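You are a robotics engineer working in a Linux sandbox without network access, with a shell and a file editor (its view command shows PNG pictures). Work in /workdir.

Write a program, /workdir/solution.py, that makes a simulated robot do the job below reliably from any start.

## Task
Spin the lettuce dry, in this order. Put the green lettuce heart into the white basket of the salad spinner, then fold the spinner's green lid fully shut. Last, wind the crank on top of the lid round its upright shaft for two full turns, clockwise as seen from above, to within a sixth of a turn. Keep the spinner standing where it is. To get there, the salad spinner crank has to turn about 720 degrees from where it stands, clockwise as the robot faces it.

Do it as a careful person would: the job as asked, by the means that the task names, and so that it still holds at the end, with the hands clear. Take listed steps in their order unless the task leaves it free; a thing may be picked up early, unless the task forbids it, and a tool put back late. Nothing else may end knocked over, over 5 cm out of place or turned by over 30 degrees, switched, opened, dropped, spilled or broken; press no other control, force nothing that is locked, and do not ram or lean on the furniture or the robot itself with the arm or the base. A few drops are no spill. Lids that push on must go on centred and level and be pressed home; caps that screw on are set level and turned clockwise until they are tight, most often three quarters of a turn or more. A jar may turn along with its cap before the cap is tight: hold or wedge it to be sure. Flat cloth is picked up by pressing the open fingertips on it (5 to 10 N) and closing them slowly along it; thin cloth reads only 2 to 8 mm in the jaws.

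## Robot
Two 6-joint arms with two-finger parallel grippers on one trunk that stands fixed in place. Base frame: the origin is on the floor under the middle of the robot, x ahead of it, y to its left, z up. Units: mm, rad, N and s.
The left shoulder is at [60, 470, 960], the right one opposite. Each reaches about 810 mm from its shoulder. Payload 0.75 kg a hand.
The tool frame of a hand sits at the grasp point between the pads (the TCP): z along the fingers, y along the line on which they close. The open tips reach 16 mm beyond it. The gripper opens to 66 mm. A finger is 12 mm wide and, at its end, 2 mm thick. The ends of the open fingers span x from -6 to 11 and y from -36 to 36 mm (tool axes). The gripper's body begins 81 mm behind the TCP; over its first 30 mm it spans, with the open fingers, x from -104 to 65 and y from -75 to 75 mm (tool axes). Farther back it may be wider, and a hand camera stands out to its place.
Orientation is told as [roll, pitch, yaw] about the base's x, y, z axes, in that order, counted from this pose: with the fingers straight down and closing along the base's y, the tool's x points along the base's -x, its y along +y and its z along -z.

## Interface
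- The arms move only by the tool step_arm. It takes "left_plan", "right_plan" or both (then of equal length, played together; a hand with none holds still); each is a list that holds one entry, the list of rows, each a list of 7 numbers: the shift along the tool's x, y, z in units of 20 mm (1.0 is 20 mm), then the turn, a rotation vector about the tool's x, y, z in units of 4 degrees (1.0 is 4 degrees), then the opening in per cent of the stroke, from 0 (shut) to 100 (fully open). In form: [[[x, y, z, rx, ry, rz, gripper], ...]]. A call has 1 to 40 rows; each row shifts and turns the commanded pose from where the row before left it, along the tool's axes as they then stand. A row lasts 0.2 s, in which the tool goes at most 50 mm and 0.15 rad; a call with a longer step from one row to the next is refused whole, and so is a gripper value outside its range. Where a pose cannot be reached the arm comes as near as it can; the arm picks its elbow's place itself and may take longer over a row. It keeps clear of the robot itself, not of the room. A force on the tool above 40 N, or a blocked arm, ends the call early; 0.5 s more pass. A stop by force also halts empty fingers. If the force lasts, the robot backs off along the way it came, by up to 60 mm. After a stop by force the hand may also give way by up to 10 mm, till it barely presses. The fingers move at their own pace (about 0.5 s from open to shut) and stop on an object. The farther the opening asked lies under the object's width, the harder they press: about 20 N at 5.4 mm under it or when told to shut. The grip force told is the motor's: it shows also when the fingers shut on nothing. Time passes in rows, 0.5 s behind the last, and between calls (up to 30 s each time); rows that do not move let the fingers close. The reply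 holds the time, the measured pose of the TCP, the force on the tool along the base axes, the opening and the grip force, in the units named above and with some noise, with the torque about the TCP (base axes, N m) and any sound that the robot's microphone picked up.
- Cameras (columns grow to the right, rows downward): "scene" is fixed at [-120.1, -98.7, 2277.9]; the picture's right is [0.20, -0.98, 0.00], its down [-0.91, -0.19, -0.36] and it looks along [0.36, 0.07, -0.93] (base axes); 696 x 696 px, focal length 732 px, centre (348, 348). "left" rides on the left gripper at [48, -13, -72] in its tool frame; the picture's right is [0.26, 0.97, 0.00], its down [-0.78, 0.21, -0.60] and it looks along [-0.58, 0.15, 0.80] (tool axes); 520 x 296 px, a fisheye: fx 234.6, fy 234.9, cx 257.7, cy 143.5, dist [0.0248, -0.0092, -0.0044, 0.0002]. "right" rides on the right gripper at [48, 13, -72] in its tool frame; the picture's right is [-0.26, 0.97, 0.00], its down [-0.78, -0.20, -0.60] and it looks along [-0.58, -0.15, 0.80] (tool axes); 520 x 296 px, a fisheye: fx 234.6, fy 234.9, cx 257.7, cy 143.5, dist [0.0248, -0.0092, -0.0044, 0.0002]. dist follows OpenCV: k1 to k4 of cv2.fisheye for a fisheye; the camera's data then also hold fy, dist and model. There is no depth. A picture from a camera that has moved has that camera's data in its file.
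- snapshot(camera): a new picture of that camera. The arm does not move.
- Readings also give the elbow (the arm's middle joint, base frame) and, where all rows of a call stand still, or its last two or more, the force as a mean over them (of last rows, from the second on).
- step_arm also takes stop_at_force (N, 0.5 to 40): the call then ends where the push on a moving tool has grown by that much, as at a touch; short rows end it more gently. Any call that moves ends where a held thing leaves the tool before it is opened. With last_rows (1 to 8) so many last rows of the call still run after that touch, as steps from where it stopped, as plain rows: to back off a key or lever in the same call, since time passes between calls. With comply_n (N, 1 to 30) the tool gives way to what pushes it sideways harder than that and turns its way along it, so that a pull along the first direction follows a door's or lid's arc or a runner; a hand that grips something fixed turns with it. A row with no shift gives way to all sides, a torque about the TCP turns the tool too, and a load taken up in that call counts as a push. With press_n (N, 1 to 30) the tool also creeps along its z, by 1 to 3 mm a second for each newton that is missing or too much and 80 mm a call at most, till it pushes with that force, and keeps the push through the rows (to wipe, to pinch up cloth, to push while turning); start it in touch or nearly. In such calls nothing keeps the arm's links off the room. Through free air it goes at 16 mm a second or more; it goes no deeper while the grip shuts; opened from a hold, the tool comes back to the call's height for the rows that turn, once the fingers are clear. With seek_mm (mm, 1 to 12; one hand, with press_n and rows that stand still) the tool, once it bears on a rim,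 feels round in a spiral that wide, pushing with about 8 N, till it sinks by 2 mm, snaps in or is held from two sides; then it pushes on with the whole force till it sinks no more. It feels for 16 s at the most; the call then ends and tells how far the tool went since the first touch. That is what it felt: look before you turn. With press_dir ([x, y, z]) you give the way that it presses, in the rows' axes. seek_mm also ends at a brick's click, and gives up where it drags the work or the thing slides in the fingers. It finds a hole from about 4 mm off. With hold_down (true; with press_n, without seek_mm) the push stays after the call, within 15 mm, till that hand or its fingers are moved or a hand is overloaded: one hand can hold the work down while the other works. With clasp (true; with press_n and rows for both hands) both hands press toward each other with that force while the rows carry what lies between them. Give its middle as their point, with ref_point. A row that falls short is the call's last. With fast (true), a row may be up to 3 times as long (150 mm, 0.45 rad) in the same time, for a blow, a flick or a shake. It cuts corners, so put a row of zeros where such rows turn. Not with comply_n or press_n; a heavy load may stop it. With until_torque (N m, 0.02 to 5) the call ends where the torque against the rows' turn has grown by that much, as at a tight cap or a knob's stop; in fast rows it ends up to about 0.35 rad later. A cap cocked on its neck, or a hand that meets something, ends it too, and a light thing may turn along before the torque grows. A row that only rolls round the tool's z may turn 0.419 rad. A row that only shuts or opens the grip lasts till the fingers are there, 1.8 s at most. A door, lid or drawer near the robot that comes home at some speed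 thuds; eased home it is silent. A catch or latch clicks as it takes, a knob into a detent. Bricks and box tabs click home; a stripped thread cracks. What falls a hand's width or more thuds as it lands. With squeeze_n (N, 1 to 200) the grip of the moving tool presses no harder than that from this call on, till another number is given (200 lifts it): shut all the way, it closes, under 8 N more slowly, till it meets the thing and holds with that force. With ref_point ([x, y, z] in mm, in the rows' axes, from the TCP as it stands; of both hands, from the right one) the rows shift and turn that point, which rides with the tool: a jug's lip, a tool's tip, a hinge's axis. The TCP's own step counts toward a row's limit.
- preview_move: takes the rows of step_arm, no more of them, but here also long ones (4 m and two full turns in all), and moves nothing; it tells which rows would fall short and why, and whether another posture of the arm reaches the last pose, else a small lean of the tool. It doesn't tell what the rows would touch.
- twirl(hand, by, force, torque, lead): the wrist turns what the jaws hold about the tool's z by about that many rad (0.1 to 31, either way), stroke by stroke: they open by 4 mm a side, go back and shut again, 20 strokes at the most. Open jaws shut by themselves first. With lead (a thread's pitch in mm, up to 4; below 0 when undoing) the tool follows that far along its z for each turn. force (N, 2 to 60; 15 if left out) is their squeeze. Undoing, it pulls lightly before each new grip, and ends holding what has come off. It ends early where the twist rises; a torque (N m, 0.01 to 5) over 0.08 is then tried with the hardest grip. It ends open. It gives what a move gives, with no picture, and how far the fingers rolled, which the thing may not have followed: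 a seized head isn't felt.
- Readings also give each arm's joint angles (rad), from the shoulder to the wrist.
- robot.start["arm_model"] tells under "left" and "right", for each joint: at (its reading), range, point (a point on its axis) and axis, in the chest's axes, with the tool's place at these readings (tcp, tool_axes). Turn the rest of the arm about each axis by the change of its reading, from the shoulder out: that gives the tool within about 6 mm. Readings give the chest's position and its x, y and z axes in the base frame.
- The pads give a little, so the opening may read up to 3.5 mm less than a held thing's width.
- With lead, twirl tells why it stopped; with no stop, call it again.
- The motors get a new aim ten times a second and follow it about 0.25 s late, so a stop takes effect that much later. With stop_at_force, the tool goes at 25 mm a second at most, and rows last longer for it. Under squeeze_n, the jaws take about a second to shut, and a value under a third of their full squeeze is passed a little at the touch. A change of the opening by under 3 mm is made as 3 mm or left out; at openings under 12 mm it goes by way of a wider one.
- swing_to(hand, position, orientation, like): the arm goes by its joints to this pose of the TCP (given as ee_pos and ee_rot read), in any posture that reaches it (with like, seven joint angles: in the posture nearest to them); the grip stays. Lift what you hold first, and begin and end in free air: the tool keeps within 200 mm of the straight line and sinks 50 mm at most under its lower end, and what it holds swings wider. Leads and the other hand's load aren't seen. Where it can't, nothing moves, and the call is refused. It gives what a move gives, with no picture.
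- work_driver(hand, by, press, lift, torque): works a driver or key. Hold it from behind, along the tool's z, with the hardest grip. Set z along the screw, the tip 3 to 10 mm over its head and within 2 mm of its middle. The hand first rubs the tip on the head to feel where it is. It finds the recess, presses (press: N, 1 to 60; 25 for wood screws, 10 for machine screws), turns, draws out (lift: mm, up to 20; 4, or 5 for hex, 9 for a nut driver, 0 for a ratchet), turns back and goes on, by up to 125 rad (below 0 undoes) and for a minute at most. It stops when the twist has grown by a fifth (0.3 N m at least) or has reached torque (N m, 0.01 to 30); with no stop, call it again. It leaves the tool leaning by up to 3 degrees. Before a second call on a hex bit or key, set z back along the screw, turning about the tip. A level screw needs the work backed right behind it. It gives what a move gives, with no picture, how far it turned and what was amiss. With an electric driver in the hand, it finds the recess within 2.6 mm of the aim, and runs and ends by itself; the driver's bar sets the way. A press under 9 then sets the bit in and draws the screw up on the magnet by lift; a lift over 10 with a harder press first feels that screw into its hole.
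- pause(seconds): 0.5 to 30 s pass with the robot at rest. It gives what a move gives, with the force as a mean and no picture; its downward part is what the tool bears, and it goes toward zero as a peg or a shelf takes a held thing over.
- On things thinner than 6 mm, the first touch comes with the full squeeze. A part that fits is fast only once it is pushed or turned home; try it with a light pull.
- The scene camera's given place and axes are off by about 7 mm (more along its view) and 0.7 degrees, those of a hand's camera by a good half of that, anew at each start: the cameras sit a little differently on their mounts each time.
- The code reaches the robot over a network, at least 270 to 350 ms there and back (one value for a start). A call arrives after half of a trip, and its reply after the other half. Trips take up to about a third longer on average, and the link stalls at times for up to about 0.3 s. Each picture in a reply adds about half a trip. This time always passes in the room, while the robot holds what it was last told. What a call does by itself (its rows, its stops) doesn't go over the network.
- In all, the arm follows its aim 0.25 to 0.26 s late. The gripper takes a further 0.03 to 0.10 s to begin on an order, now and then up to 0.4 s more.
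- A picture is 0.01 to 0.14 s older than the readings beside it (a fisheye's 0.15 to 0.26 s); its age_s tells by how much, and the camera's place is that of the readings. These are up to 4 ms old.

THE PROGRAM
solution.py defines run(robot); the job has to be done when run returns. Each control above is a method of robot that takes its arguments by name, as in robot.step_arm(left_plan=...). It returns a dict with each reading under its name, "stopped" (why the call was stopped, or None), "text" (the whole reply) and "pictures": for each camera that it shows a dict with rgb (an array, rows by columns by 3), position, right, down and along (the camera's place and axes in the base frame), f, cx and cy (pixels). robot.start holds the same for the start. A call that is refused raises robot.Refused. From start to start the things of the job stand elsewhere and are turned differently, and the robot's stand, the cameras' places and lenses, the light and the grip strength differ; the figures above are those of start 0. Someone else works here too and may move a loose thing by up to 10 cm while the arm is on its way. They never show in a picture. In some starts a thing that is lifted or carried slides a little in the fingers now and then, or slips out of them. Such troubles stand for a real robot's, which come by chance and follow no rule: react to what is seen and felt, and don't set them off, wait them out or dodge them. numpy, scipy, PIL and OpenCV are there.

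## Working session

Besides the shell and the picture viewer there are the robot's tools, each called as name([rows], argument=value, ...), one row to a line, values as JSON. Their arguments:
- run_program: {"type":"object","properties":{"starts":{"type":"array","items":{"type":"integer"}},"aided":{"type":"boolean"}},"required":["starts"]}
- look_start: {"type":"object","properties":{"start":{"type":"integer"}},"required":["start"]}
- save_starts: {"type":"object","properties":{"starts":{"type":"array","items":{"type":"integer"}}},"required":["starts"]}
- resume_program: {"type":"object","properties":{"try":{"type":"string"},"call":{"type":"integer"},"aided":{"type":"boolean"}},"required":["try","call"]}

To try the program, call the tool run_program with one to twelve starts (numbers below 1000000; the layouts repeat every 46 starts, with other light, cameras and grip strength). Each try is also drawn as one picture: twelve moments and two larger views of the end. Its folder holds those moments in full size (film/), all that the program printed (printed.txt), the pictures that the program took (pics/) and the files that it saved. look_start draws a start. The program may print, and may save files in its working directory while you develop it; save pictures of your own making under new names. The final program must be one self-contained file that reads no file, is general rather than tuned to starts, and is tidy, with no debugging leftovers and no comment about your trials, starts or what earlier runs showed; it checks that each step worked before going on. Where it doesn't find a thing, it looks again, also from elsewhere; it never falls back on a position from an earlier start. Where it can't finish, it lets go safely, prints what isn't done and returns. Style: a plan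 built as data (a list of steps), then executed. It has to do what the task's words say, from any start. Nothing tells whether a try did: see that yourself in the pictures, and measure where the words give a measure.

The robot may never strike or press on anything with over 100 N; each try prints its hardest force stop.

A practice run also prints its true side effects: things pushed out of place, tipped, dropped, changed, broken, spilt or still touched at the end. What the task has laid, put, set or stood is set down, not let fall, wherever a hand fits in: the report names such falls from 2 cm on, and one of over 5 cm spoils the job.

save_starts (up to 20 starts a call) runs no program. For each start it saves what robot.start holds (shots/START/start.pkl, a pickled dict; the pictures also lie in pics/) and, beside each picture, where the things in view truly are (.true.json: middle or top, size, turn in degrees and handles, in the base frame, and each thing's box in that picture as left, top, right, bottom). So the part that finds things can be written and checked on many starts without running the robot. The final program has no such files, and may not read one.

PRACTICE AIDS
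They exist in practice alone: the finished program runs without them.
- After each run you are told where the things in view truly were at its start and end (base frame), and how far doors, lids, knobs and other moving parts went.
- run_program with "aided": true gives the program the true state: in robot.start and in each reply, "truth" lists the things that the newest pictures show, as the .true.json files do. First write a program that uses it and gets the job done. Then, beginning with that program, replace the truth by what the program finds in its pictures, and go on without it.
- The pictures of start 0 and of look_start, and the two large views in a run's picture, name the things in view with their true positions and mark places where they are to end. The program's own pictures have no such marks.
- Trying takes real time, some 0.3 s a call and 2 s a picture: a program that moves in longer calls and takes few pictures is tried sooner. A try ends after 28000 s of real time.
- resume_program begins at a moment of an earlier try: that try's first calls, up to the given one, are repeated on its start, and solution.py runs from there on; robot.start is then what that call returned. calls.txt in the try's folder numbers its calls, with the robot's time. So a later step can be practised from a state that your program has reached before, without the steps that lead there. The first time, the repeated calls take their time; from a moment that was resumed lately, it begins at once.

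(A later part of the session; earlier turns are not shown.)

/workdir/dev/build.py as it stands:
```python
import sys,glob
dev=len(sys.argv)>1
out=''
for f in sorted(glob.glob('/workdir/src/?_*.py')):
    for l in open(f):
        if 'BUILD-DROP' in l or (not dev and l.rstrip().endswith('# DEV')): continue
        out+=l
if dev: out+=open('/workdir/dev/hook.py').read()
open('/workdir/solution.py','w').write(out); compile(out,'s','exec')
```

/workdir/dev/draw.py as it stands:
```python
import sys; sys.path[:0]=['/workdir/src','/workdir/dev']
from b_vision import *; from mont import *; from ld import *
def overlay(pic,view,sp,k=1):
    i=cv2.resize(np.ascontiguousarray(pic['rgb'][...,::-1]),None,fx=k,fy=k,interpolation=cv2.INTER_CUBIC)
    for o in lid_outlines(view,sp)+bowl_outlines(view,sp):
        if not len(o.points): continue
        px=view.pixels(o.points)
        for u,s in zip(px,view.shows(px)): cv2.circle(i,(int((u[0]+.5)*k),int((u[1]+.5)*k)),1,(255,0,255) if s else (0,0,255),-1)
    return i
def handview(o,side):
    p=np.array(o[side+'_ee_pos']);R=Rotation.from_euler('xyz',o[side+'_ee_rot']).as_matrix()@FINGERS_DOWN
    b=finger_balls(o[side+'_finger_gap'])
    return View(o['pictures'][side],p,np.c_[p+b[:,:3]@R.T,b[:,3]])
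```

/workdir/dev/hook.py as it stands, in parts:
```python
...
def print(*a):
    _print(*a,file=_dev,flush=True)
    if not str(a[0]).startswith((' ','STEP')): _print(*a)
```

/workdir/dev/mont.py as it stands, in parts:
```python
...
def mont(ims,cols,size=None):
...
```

run_program(starts=[36,37,38,39,40,41,42,43,44,45], aided=false)

```text
start 36: the program ran to its end; ended at 299 s after 136 calls; force stops 0; side effects: none; picture: runs/032_start36/film.png
truly, at the start (base frame, mm): lettuce heart middle [354.0, -365.0, 766.0]; salad spinner middle [334.0, -28.0, 806.0], turned 16.0 degrees; salad spinner lid middle [301.0, 91.0, 1001.0], turned to 95.0 degrees (shut 0.0, open 95.0); salad spinner crank middle [326.0, 141.0, 996.0], turned to 0.0 degrees (shut 0.0, open 360.0); lemon middle [521.0, -457.0, 779.0]
truly, at the end (base frame, mm): lettuce heart middle [361.0, -35.0, 774.0]; salad spinner middle [334.0, -28.0, 806.0], turned 15.0 degrees; salad spinner lid middle [337.0, -38.0, 870.0], turned to -0.0 degrees (shut 0.0, open 95.0); salad spinner crank middle [374.0, -31.0, 912.0], turned to -727.6 degrees (shut 0.0, open 360.0); lemon middle [521.0, -457.0, 779.0]
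truly, parts that move: salad spinner lid turns from 0 (shut) to 95 (open) degrees: 95 at the start, -0 to 95 on the way, -0 at the end; salad spinner crank turns from 0 (shut) to 360 (open) degrees: 0 at the start, -727.6 to 5.5 on the way, -727.6 at the end; salad spinner basket turns from 0 (shut) to 360 (open) degrees: 0.1 at the start, -2182.7 to 16.4 on the way, -2182.7 at the end
Done: the lettuce is in the basket, the lid is shut and the crank has made two turns.

start 37: the program ran to its end; ended at 265 s after 132 calls; force stops 0; side effects: none; picture: runs/032_start37/film.png
truly, at the start (base frame, mm): lettuce heart middle [554.0, -365.0, 766.0]; salad spinner middle [536.0, -77.0, 806.0], turned 40.0 degrees; salad spinner lid middle [456.0, 17.0, 1001.0], turned to 95.0 degrees (shut 0.0, open 95.0); salad spinner crank middle [458.0, 74.0, 996.0], turned to 0.0 degrees (shut 0.0, open 360.0)
truly, at the end (base frame, mm): salad spinner middle [536.0, -77.0, 806.0], turned 40.0 degrees; salad spinner lid middle [542.0, -85.0, 870.0], turned to -0.0 degrees (shut 0.0, open 95.0); salad spinner crank middle [567.0, -56.0, 912.0], turned to -712.8 degrees (shut 0.0, open 360.0)
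truly, parts that move: salad spinner lid turns from 0 (shut) to 95 (open) degrees: 95 at the start, -0 to 95 on the way, -0 at the end; salad spinner crank turns from 0 (shut) to 360 (open) degrees: 0 at the start, -712.8 to 0.2 on the way, -712.8 at the end; salad spinner basket turns from 0 (shut) to 360 (open) degrees: 0.1 at the start, -2138.3 to 0.5 on the way, -2138.3 at the end
Done: the lettuce is in the basket, the lid is shut and the crank has made two turns.

start 38: the program ran to its end; ended at 324 s after 147 calls; force stops 0; side effects: none; picture: runs/032_start38/film.png
truly, at the start (base frame, mm): lettuce heart middle [404.0, -215.0, 766.0]; salad spinner middle [430.0, 81.0, 806.0], turned 104.0 degrees; salad spinner lid middle [311.0, 51.0, 1001.0], turned to 95.0 degrees (shut 0.0, open 95.0); salad spinner crank middle [260.0, 78.0, 996.0], turned to 0.0 degrees (shut 0.0, open 360.0)
truly, at the end (base frame, mm): lettuce heart middle [400.0, 86.0, 777.0]; salad spinner middle [429.0, 82.0, 806.0], turned 103.0 degrees; salad spinner lid middle [439.0, 84.0, 870.0], turned to -0.0 degrees (shut 0.0, open 95.0); salad spinner crank middle [433.0, 121.0, 912.0], turned to -727.8 degrees (shut 0.0, open 360.0)
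truly, parts that move: salad spinner lid turns from 0 (shut) to 95 (open) degrees: 95 at the start, -0 to 95 on the way, -0 at the end; salad spinner crank turns from 0 (shut) to 360 (open) degrees: 0 at the start, -727.8 to 1.1 on the way, -727.8 at the end; salad spinner basket turns from 0 (shut) to 360 (open) degrees: 0.1 at the start, -2183.4 to 3.4 on the way, -2183.4 at the end
Done: the lettuce is in the basket, the lid is shut and the crank has made two turns.

start 39: the program ran to its end; ended at 310 s after 131 calls; force stops 0; side effects: none; picture: runs/032_start39/film.png
truly, at the start (base frame, mm): lettuce heart middle [474.0, 169.0, 766.0]; salad spinner middle [297.0, 243.0, 806.0], turned -116.0 degrees; salad spinner lid middle [405.0, 191.0, 1001.0], turned to 93.6 degrees (shut 0.0, open 95.0); salad spinner crank middle [427.0, 138.0, 997.0], turned to 0.2 degrees (shut 0.0, open 360.0); copper malt cup middle [461.0, -687.0, 943.0], turned -135.0 degrees; malt mill crank middle [543.0, -818.0, 1036.0], turned to -0.0 degrees (shut 0.0, open 360.0); salad spinner basket middle [290.0, 247.0, 774.0], turned to 0.7 degrees (shut 0.0, open 360.0)
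truly, at the end (base frame, mm): salad spinner middle [298.0, 242.0, 806.0], turned -117.0 degrees; salad spinner lid middle [289.0, 246.0, 870.0], turned to -0.0 degrees (shut 0.0, open 95.0); salad spinner crank middle [267.0, 215.0, 912.0], turned to -730.1 degrees (shut 0.0, open 360.0); copper malt cup middle [461.0, -687.0, 943.0], turned -135.0 degrees; malt mill crank middle [543.0, -818.0, 1036.0], turned to -0.0 degrees (shut 0.0, open 360.0); salad spinner basket middle [290.0, 246.0, 774.0], turned to -2190.4 degrees (shut 0.0, open 360.0)
truly, parts that move: salad spinner lid turns from 0 (shut) to 95 (open) degrees: 93.6 at the start, -0 to 94.1 on the way, -0 at the end; salad spinner crank turns from 0 (shut) to 360 (open) degrees: 0.2 at the start, -730.1 to 6.9 on the way, -730.1 at the end; malt mill crank turns from 0 (shut) to 360 (open) degrees: -0 at the start, -0 to -0 on the way, -0 at the end; salad spinner basket turns from 0 (shut) to 360 (open) degrees: 0.7 at the start, -2190.4 to 20.6 on the way, -2190.4 at the end
Done: the lettuce is in the basket, the lid is shut and the crank has made two turns.

start 40: the program ran to its end; ended at 331 s after 150 calls; force stops 0; side effects: none; picture: runs/032_start40/film.png
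truly, at the start (base frame, mm): lettuce heart middle [650.0, -79.0, 766.0]; salad spinner middle [454.0, 7.0, 806.0], turned 124.0 degrees; salad spinner lid middle [351.0, -61.0, 1001.0], turned to 95.0 degrees (shut 0.0, open 95.0); salad spinner crank middle [295.0, -53.0, 996.0], turned to 0.0 degrees (shut 0.0, open 360.0)
truly, at the end (base frame, mm): salad spinner middle [453.0, 7.0, 806.0], turned 122.0 degrees; salad spinner lid middle [461.0, 12.0, 870.0], turned to -0.0 degrees (shut 0.0, open 95.0); salad spinner crank middle [432.0, 37.0, 912.0], turned to -705.5 degrees (shut 0.0, open 360.0)
truly, parts that move: salad spinner lid turns from 0 (shut) to 95 (open) degrees: 95 at the start, -0 to 95 on the way, -0 at the end; salad spinner crank turns from 0 (shut) to 360 (open) degrees: 0 at the start, -705.5 to 3.3 on the way, -705.5 at the end; salad spinner basket turns from 0 (shut) to 360 (open) degrees: 0.1 at the start, -2116.4 to 9.8 on the way, -2116.4 at the end
Done: the lettuce is in the basket, the lid is shut and the crank has made two turns.

start 41: the program ran to its end; ended at 356 s after 155 calls; force stops 0; side effects: none; picture: runs/032_start41/film.png
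truly, at the start (base frame, mm): lettuce heart middle [721.0, -149.0, 766.0]; salad spinner middle [525.0, 0.0, 806.0], turned 131.0 degrees; salad spinner lid middle [432.0, -82.0, 1001.0], turned to 95.0 degrees (shut 0.0, open 95.0); salad spinner crank middle [376.0, -81.0, 996.0], turned to 0.0 degrees (shut 0.0, open 360.0)
truly, at the end (base frame, mm): salad spinner middle [525.0, 0.0, 806.0], turned 130.0 degrees; salad spinner lid middle [533.0, 6.0, 870.0], turned to -0.0 degrees (shut 0.0, open 95.0); salad spinner crank middle [500.0, 26.0, 912.0], turned to -704.7 degrees (shut 0.0, open 360.0)
truly, parts that move: salad spinner lid turns from 0 (shut) to 95 (open) degrees: 95 at the start, -0 to 95 on the way, -0 at the end; salad spinner crank turns from 0 (shut) to 360 (open) degrees: 0 at the start, -704.7 to 8.3 on the way, -704.7 at the end; salad spinner basket turns from 0 (shut) to 360 (open) degrees: 0.1 at the start, -2114.2 to 24.9 on the way, -2114.2 at the end
Done: the lettuce is in the basket, the lid is shut and the crank has made two turns.

start 42: the program ran to its end; ended at 300 s after 134 calls; force stops 0; side effects: none; picture: runs/032_start42/film.png
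truly, at the start (base frame, mm): lettuce heart middle [354.0, -365.0, 766.0]; salad spinner middle [365.0, -21.0, 806.0], turned -26.0 degrees; salad spinner lid middle [419.0, 90.0, 1001.0], turned to 95.0 degrees (shut 0.0, open 95.0); salad spinner crank middle [472.0, 112.0, 996.0], turned to 0.0 degrees (shut 0.0, open 360.0); lemon middle [521.0, -457.0, 779.0]
truly, at the end (base frame, mm): lettuce heart middle [357.0, -22.0, 774.0]; salad spinner middle [366.0, -20.0, 806.0], turned -26.0 degrees; salad spinner lid middle [362.0, -29.0, 870.0], turned to -0.0 degrees (shut 0.0, open 95.0); salad spinner crank middle [393.0, -50.0, 912.0], turned to -731.3 degrees (shut 0.0, open 360.0); lemon middle [521.0, -457.0, 779.0]
truly, parts that move: salad spinner lid turns from 0 (shut) to 95 (open) degrees: 95 at the start, -0 to 95 on the way, -0 at the end; salad spinner crank turns from 0 (shut) to 360 (open) degrees: 0 at the start, -731.3 to 5 on the way, -731.3 at the end; salad spinner basket turns from 0 (shut) to 360 (open) degrees: 0.1 at the start, -2193.9 to 15.1 on the way, -2193.9 at the end
Done: the lettuce is in the basket, the lid is shut and the crank has made two turns.

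start 43: the program ran to its end; ended at 291 s after 132 calls; force stops 0; side effects: none; picture: runs/032_start43/film.png
truly, at the start (base frame, mm): lettuce heart middle [304.0, -315.0, 766.0]; salad spinner middle [325.0, 0.0, 806.0], turned 7.0 degrees; salad spinner lid middle [311.0, 122.0, 1001.0], turned to 95.0 degrees (shut 0.0, open 95.0); salad spinner crank middle [343.0, 169.0, 996.0], turned to 0.0 degrees (shut 0.0, open 360.0); lemon middle [471.0, -407.0, 779.0]
truly, at the end (base frame, mm): lettuce heart middle [338.0, 0.0, 774.0]; salad spinner middle [325.0, 0.0, 806.0], turned 7.0 degrees; salad spinner lid middle [326.0, -10.0, 870.0], turned to -0.0 degrees (shut 0.0, open 95.0); salad spinner crank middle [363.0, -14.0, 912.0], turned to -735.4 degrees (shut 0.0, open 360.0); lemon middle [471.0, -407.0, 779.0]
truly, parts that move: salad spinner lid turns from 0 (shut) to 95 (open) degrees: 95 at the start, -0 to 95 on the way, -0 at the end; salad spinner crank turns from 0 (shut) to 360 (open) degrees: 0 at the start, -735.4 to 3.6 on the way, -735.4 at the end; salad spinner basket turns from 0 (shut) to 360 (open) degrees: 0.1 at the start, -2206.3 to 10.8 on the way, -2206.3 at the end
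Done: the lettuce is in the basket, the lid is shut and the crank has made two turns.

start 44: the program ran to its end; ended at 295 s after 132 calls; force stops 0; side effects: none; picture: runs/032_start44/film.png
truly, at the start (base frame, mm): lettuce heart middle [454.0, -215.0, 766.0]; salad spinner middle [425.0, 54.0, 806.0], turned -93.0 degrees; salad spinner lid middle [548.0, 46.0, 1001.0], turned to 95.0 degrees (shut 0.0, open 95.0); salad spinner crank middle [588.0, 5.0, 996.0], turned to 0.0 degrees (shut 0.0, open 360.0)
truly, at the end (base frame, mm): salad spinner middle [425.0, 54.0, 806.0], turned -94.0 degrees; salad spinner lid middle [415.0, 54.0, 870.0], turned to -0.0 degrees (shut 0.0, open 95.0); salad spinner crank middle [410.0, 17.0, 912.0], turned to -727.3 degrees (shut 0.0, open 360.0)
truly, parts that move: salad spinner lid turns from 0 (shut) to 95 (open) degrees: 95 at the start, -0 to 95 on the way, -0 at the end; salad spinner crank turns from 0 (shut) to 360 (open) degrees: 0 at the start, -727.3 to 0.2 on the way, -727.3 at the end; salad spinner basket turns from 0 (shut) to 360 (open) degrees: 0.1 at the start, -2182 to 0.6 on the way, -2182 at the end
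Done: the lettuce is in the basket, the lid is shut and the crank has made two turns.

start 45: the program ran to its end; ended at 295 s after 134 calls; force stops 2, the hardest at 40 N; side effects: none; picture: runs/032_start45/film.png
truly, at the start (base frame, mm): lettuce heart middle [404.0, -215.0, 766.0]; salad spinner middle [439.0, 104.0, 806.0], turned -71.0 degrees; salad spinner lid middle [556.0, 145.0, 1001.0], turned to 95.0 degrees (shut 0.0, open 95.0); salad spinner crank middle [608.0, 123.0, 996.0], turned to 0.0 degrees (shut 0.0, open 360.0)
truly, at the end (base frame, mm): salad spinner middle [440.0, 104.0, 806.0], turned -71.0 degrees; salad spinner lid middle [430.0, 100.0, 870.0], turned to -0.0 degrees (shut 0.0, open 95.0); salad spinner crank middle [440.0, 64.0, 912.0], turned to -726.8 degrees (shut 0.0, open 360.0)
truly, parts that move: salad spinner lid turns from 0 (shut) to 95 (open) degrees: 95 at the start, -0 to 95 on the way, -0 at the end; salad spinner crank turns from 0 (shut) to 360 (open) degrees: 0 at the start, -726.8 to 0.2 on the way, -726.8 at the end; salad spinner basket turns from 0 (shut) to 360 (open) degrees: 0.1 at the start, -2180.3 to 0.7 on the way, -2180.3 at the end
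Done: the lettuce is in the basket, the lid is shut and the crank has made two turns.
```

```bash
cd /workdir; cp solution.py /tmp/sol_tried.py; python3 dev/build.py >/dev/null; cmp solution.py /tmp/sol_tried.py && echo "solution.py is the build that was tried"; ls runs/032_start45 runs/032_start45/film; ls runs/032_start45/pics | grep png | tr '\n' ' '; echo; cat runs/032_start*/printed.txt | sort | uniq -c; echo; grep -n -i -B2 -A2 "stop\|force" runs/032_start45/calls.txt | cut -c1-260 | head -40; sed -n 1,12p runs/032_start45/calls.txt | cut -c1-200
```

```text
solution.py is the build that was tried
runs/032_start45:
calls.txt
film
film.png
pics
printed.txt
solution.py

runs/032_start45/film:
00_0s.png
01_7s.png
02_33s.png
03_51s.png
04_69s.png
05_93s.png
06_121s.png
07_148s.png
08_175s.png
09_206s.png
10_261s.png
11_295s.png
000_left.png 000_right.png 000_scene.png 001_scene.png 002_scene.png 005_right.png 008_right.png 010_right.png 013_right.png 016_right.png 023_scene.png 028_right.png 045_right.png 049_left.png 052_left.png 055_left.png 058_left.png 080_left.png 082_left.png 091_left.png 093_left.png 095_left.png 098_left.png 100_left.png 105_left.png 107_left.png 116_left.png 118_left.png 120_left.png 122_left.png 125_left.png 129_left.png 132_left.png 137_left.png 140_left.png 142_left.png 144_left.png 150_left.png 152_left.png 160_left.png 164_left.png 
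     10 Done: the lettuce is in the basket, the lid is shut and the crank has made two turns.

1 0.2 s snapshot
2 1.6 s snapshot
3 6.7 s step_arm
4 7.1 s snapshot
5 11.9 s step_arm
6 12.3 s snapshot
7 16.0 s step_arm
8 16.5 s snapshot
9 21.4 s step_arm
10 21.8 s snapshot
11 24.5 s step_arm
12 26.0 s step_arm
```

```bash
cd /workdir; cat > /tmp/final_check.py <<'EOF'
import sys,glob,os,cv2,numpy as np
sys.path[:0]=['/workdir/src','/workdir/dev']
from draw import mont
for s in range(36,46):
    ps=[os.path.basename(p) for p in sorted(glob.glob(f'runs/032_start{s}/pics/*.png'))]
    # the last scene picture comes just before the set-down; the second hand picture after it looks into the basket
    last=max(i for i,p in enumerate(ps) if 'scene' in p)
    print(s,ps[last:last+4])
ims=[]
for s in range(36,46):
    ps=sorted(glob.glob(f'runs/032_start{s}/pics/*.png'))
    last=max(i for i,p in enumerate(ps) if 'scene' in os.path.basename(p))
    i=cv2.imread(ps[last+2]); cv2.putText(i,f"{s} {os.path.basename(ps[last+2])}",(5,22),0,0.7,(0,0,255),2); ims.append(i)
cv2.imwrite('/tmp/basket.png',mont(ims,3))
ims=[]
for s in range(36,46):
    i=cv2.imread(sorted(glob.glob(f'runs/032_start{s}/film/*.png'))[-1]); i=cv2.resize(i,(380,380)); cv2.putText(i,str(s),(5,22),0,0.7,(0,0,255),2); ims.append(i)
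cv2.imwrite('/tmp/ends.png',mont(ims,4))
EOF
python3 /tmp/final_check.py; sed -n 18,62p runs/032_start45/calls.txt | tr '\n' ';'
```

```text
36 ['024_scene.png', '029_right.png', '041_right.png', '045_left.png']
37 ['048_scene.png', '071_right.png', '074_right.png', '082_right.png']
38 ['053_scene.png', '057_left.png', '067_left.png', '070_left.png']
39 ['025_scene.png', '029_left.png', '040_left.png', '044_right.png']
40 ['058_scene.png', '063_left.png', '073_left.png', '076_left.png']
41 ['056_scene.png', '061_left.png', '073_left.png', '076_left.png']
42 ['026_scene.png', '031_right.png', '041_right.png', '045_left.png']
43 ['028_scene.png', '033_right.png', '041_right.png', '046_left.png']
44 ['025_scene.png', '030_right.png', '043_right.png', '047_left.png']
45 ['023_scene.png', '028_right.png', '045_right.png', '049_left.png']
18 37.9 s snapshot;19 43.7 s step_arm;20 45.5 s step_arm;21 47.1 s step_arm;22 47.5 s snapshot;23 50.7 s step_arm;24 52.2 s step_arm;25 54.9 s step_arm;26 56.4 s step_arm;27 59.2 s step_arm;28 62.8 s step_arm;29 64.5 s step_arm;30 66.2 s step_arm;31 67.4 s step_arm;32 68.6 s swing_to;33 76.2 s step_arm;34 76.8 s snapshot;35 82.7 s step_arm;36 87.1 s step_arm;37 87.5 s snapshot;38 92.9 s step_arm;39 93.3 s snapshot;40 101.7 s step_arm;41 102.1 s snapshot;42 107.8 s step_arm;43 108.3 s snapshot;44 110.8 s step_arm;45 112.4 s step_arm;46 114.7 s step_arm;47 117.9 s step_arm;48 119.4 s step_arm;49 121.5 s step_arm;50 123.5 s step_arm;51 125.5 s step_arm;52 127.3 s step_arm;53 129.3 s step_arm;54 131.3 s step_arm;55 133.6 s step_arm;56 135.2 s step_arm;57 137.5 s step_arm;58 139.7 s step_arm;59 147.6 s step_arm;60 147.9 s snapshot;61 151.6 s step_arm;62 152.1 s snapshot;
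```

View /tmp/basket.png

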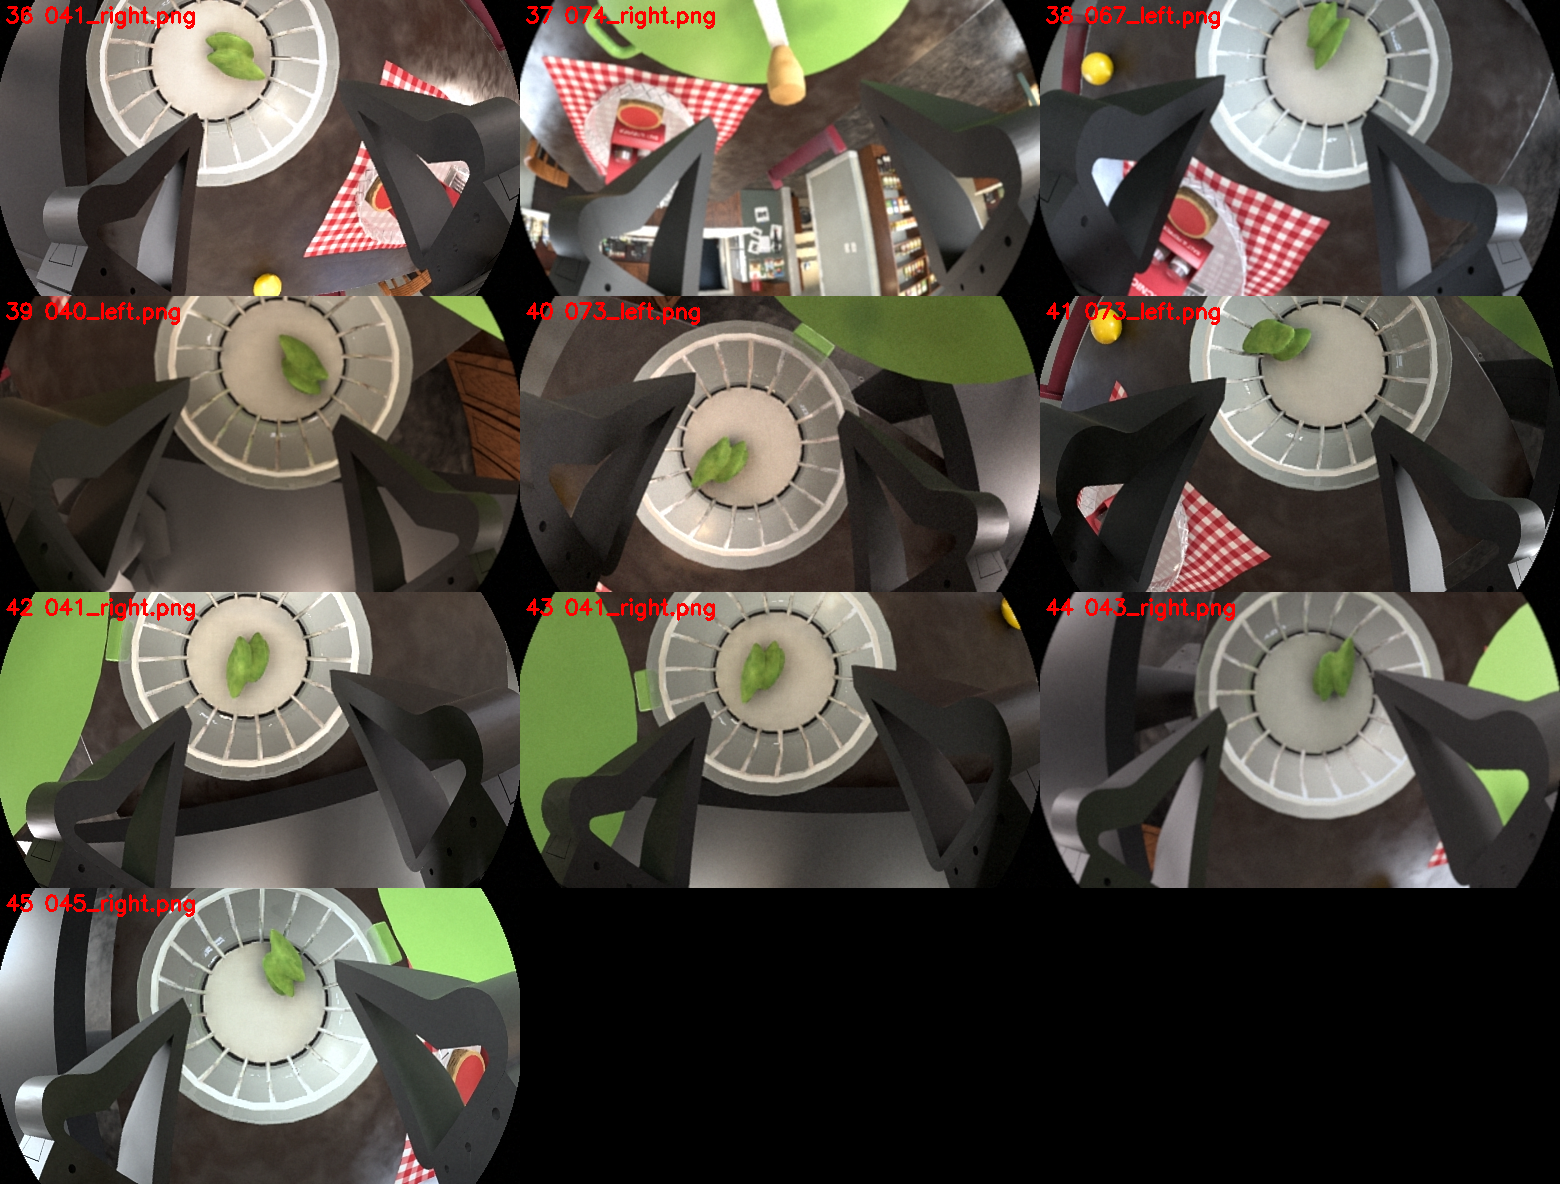

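View /tmp/ends.png

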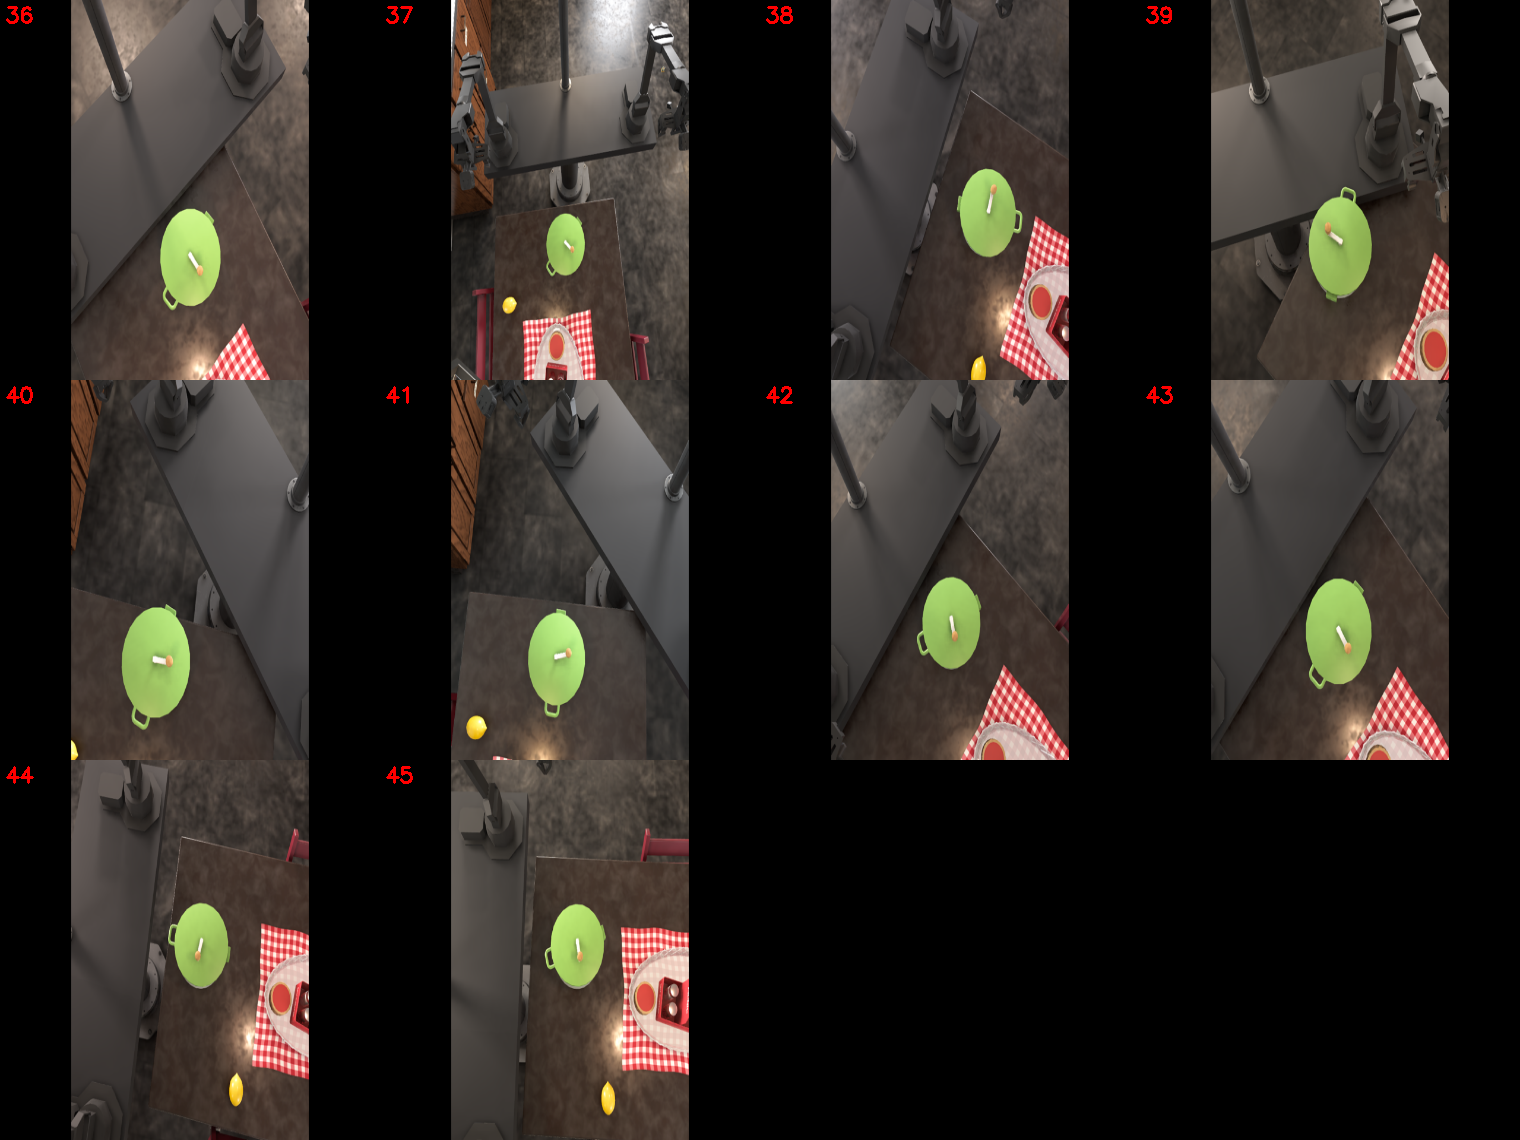

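View /workdir/runs/032_start45/film.png

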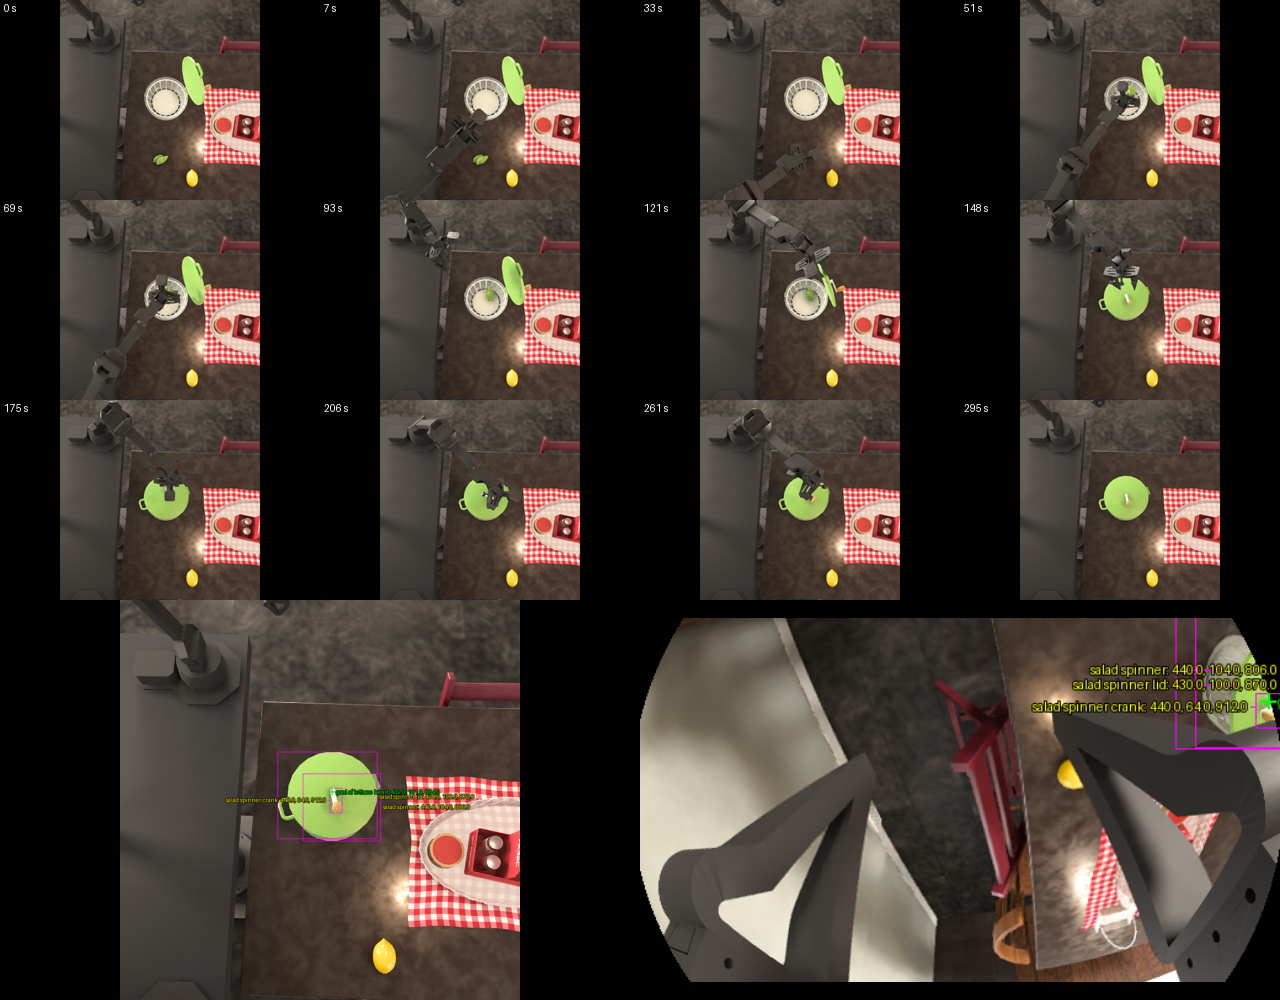

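```bash
cd /workdir; ls runs/032_start37/pics | grep png | tr '\n' ' '; echo; sed -n 1,70p runs/032_start37/calls.txt | tr '\n' ';'; python3 - <<'EOF'
import sys,glob,os,cv2
sys.path[:0]=['/workdir/src','/workdir/dev']
from draw import mont
ims=[]
for p in sorted(glob.glob('runs/032_start37/pics/*.png')):
    n=int(os.path.basename(p)[:3])
    if 14<=n<=72:
        i=cv2.imread(p)
        if 'scene' in p: i=cv2.copyMakeBorder(cv2.resize(i[100:500,150:550],(296,296)),0,0,112,112,0)
        cv2.putText(i,os.path.basename(p),(5,22),0,0.7,(0,0,255),2); ims.append(i)
cv2.imwrite('/tmp/s37.png',mont(ims,3))
EOF
```

```text
000_left.png 000_right.png 000_scene.png 001_scene.png 002_scene.png 004_right.png 007_right.png 009_right.png 012_right.png 014_right.png 018_right.png 026_scene.png 031_right.png 042_right.png 045_right.png 047_right.png 048_scene.png 071_right.png 074_right.png 082_right.png 085_right.png 087_right.png 089_right.png 095_right.png 098_right.png 105_right.png 107_right.png 109_right.png 112_right.png 116_right.png 119_right.png 126_right.png 128_right.png 130_right.png 132_right.png 138_right.png 141_right.png 147_right.png 150_right.png 152_right.png 154_right.png 160_right.png 
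1 0.2 s snapshot;2 1.5 s snapshot;3 6.0 s step_arm;4 6.4 s snapshot;5 11.1 s step_arm;6 11.5 s snapshot;7 15.1 s step_arm;8 15.4 s snapshot;9 20.5 s step_arm;10 20.9 s snapshot;11 23.3 s step_arm;12 23.7 s snapshot;13 26.3 s step_arm;14 27.7 s step_arm;15 28.1 s snapshot;16 30.8 s step_arm;17 32.3 s step_arm;18 36.4 s step_arm;19 39.2 s step_arm;20 40.7 s step_arm;21 41.0 s snapshot;22 45.7 s step_arm;23 47.4 s step_arm;24 48.9 s step_arm;25 49.2 s snapshot;26 52.4 s step_arm;27 55.0 s step_arm;28 56.5 s step_arm;29 58.0 s step_arm;30 61.5 s step_arm;31 62.9 s step_arm;32 67.5 s step_arm;33 67.9 s snapshot;34 74.0 s step_arm;35 74.4 s snapshot;36 77.6 s step_arm;37 78.0 s snapshot;38 78.6 s snapshot;39 81.2 s step_arm;40 82.6 s step_arm;41 84.9 s step_arm;42 87.4 s step_arm;43 88.8 s step_arm;44 90.9 s step_arm;45 93.0 s step_arm;46 94.9 s step_arm;47 96.7 s step_arm;48 98.6 s step_arm;49 100.5 s step_arm;50 102.7 s step_arm;51 104.2 s step_arm;52 106.5 s step_arm;53 108.6 s step_arm;54 114.9 s step_arm;55 115.3 s snapshot;56 122.7 s step_arm;57 123.1 s snapshot;58 125.5 s step_arm;59 127.0 s step_arm;60 129.5 s step_arm;61 130.9 s step_arm;62 132.6 s step_arm;63 135.0 s step_arm;64 135.3 s snapshot;65 137.9 s step_arm;66 138.3 s snapshot;67 140.8 s step_arm;68 141.2 s snapshot;69 143.5 s step_arm;70 143.9 s snapshot;
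```

View /tmp/s37.png

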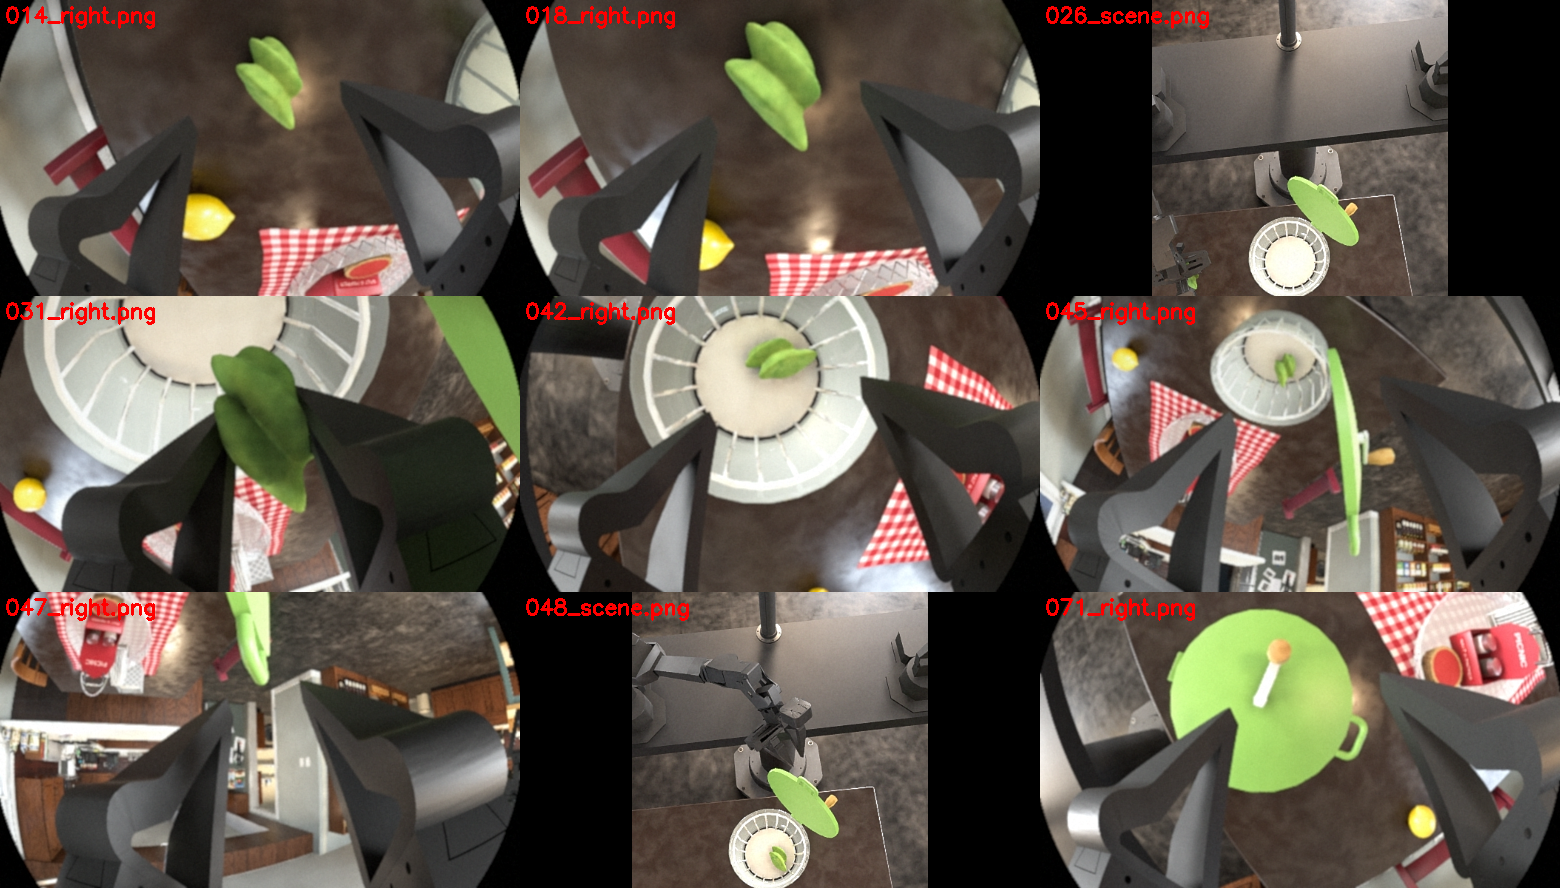

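View /workdir/runs/032_start37/film.png

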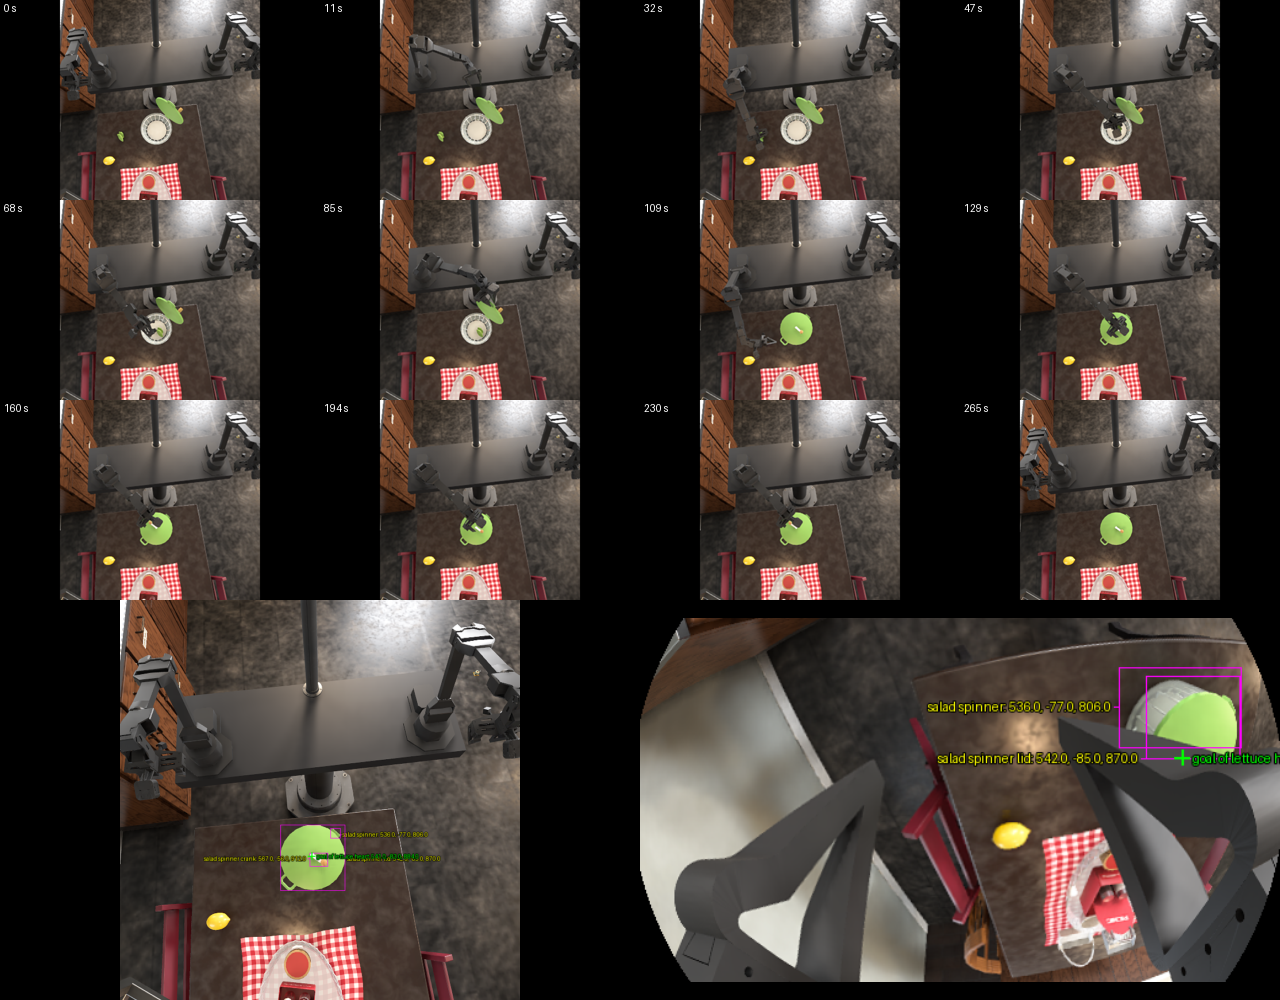

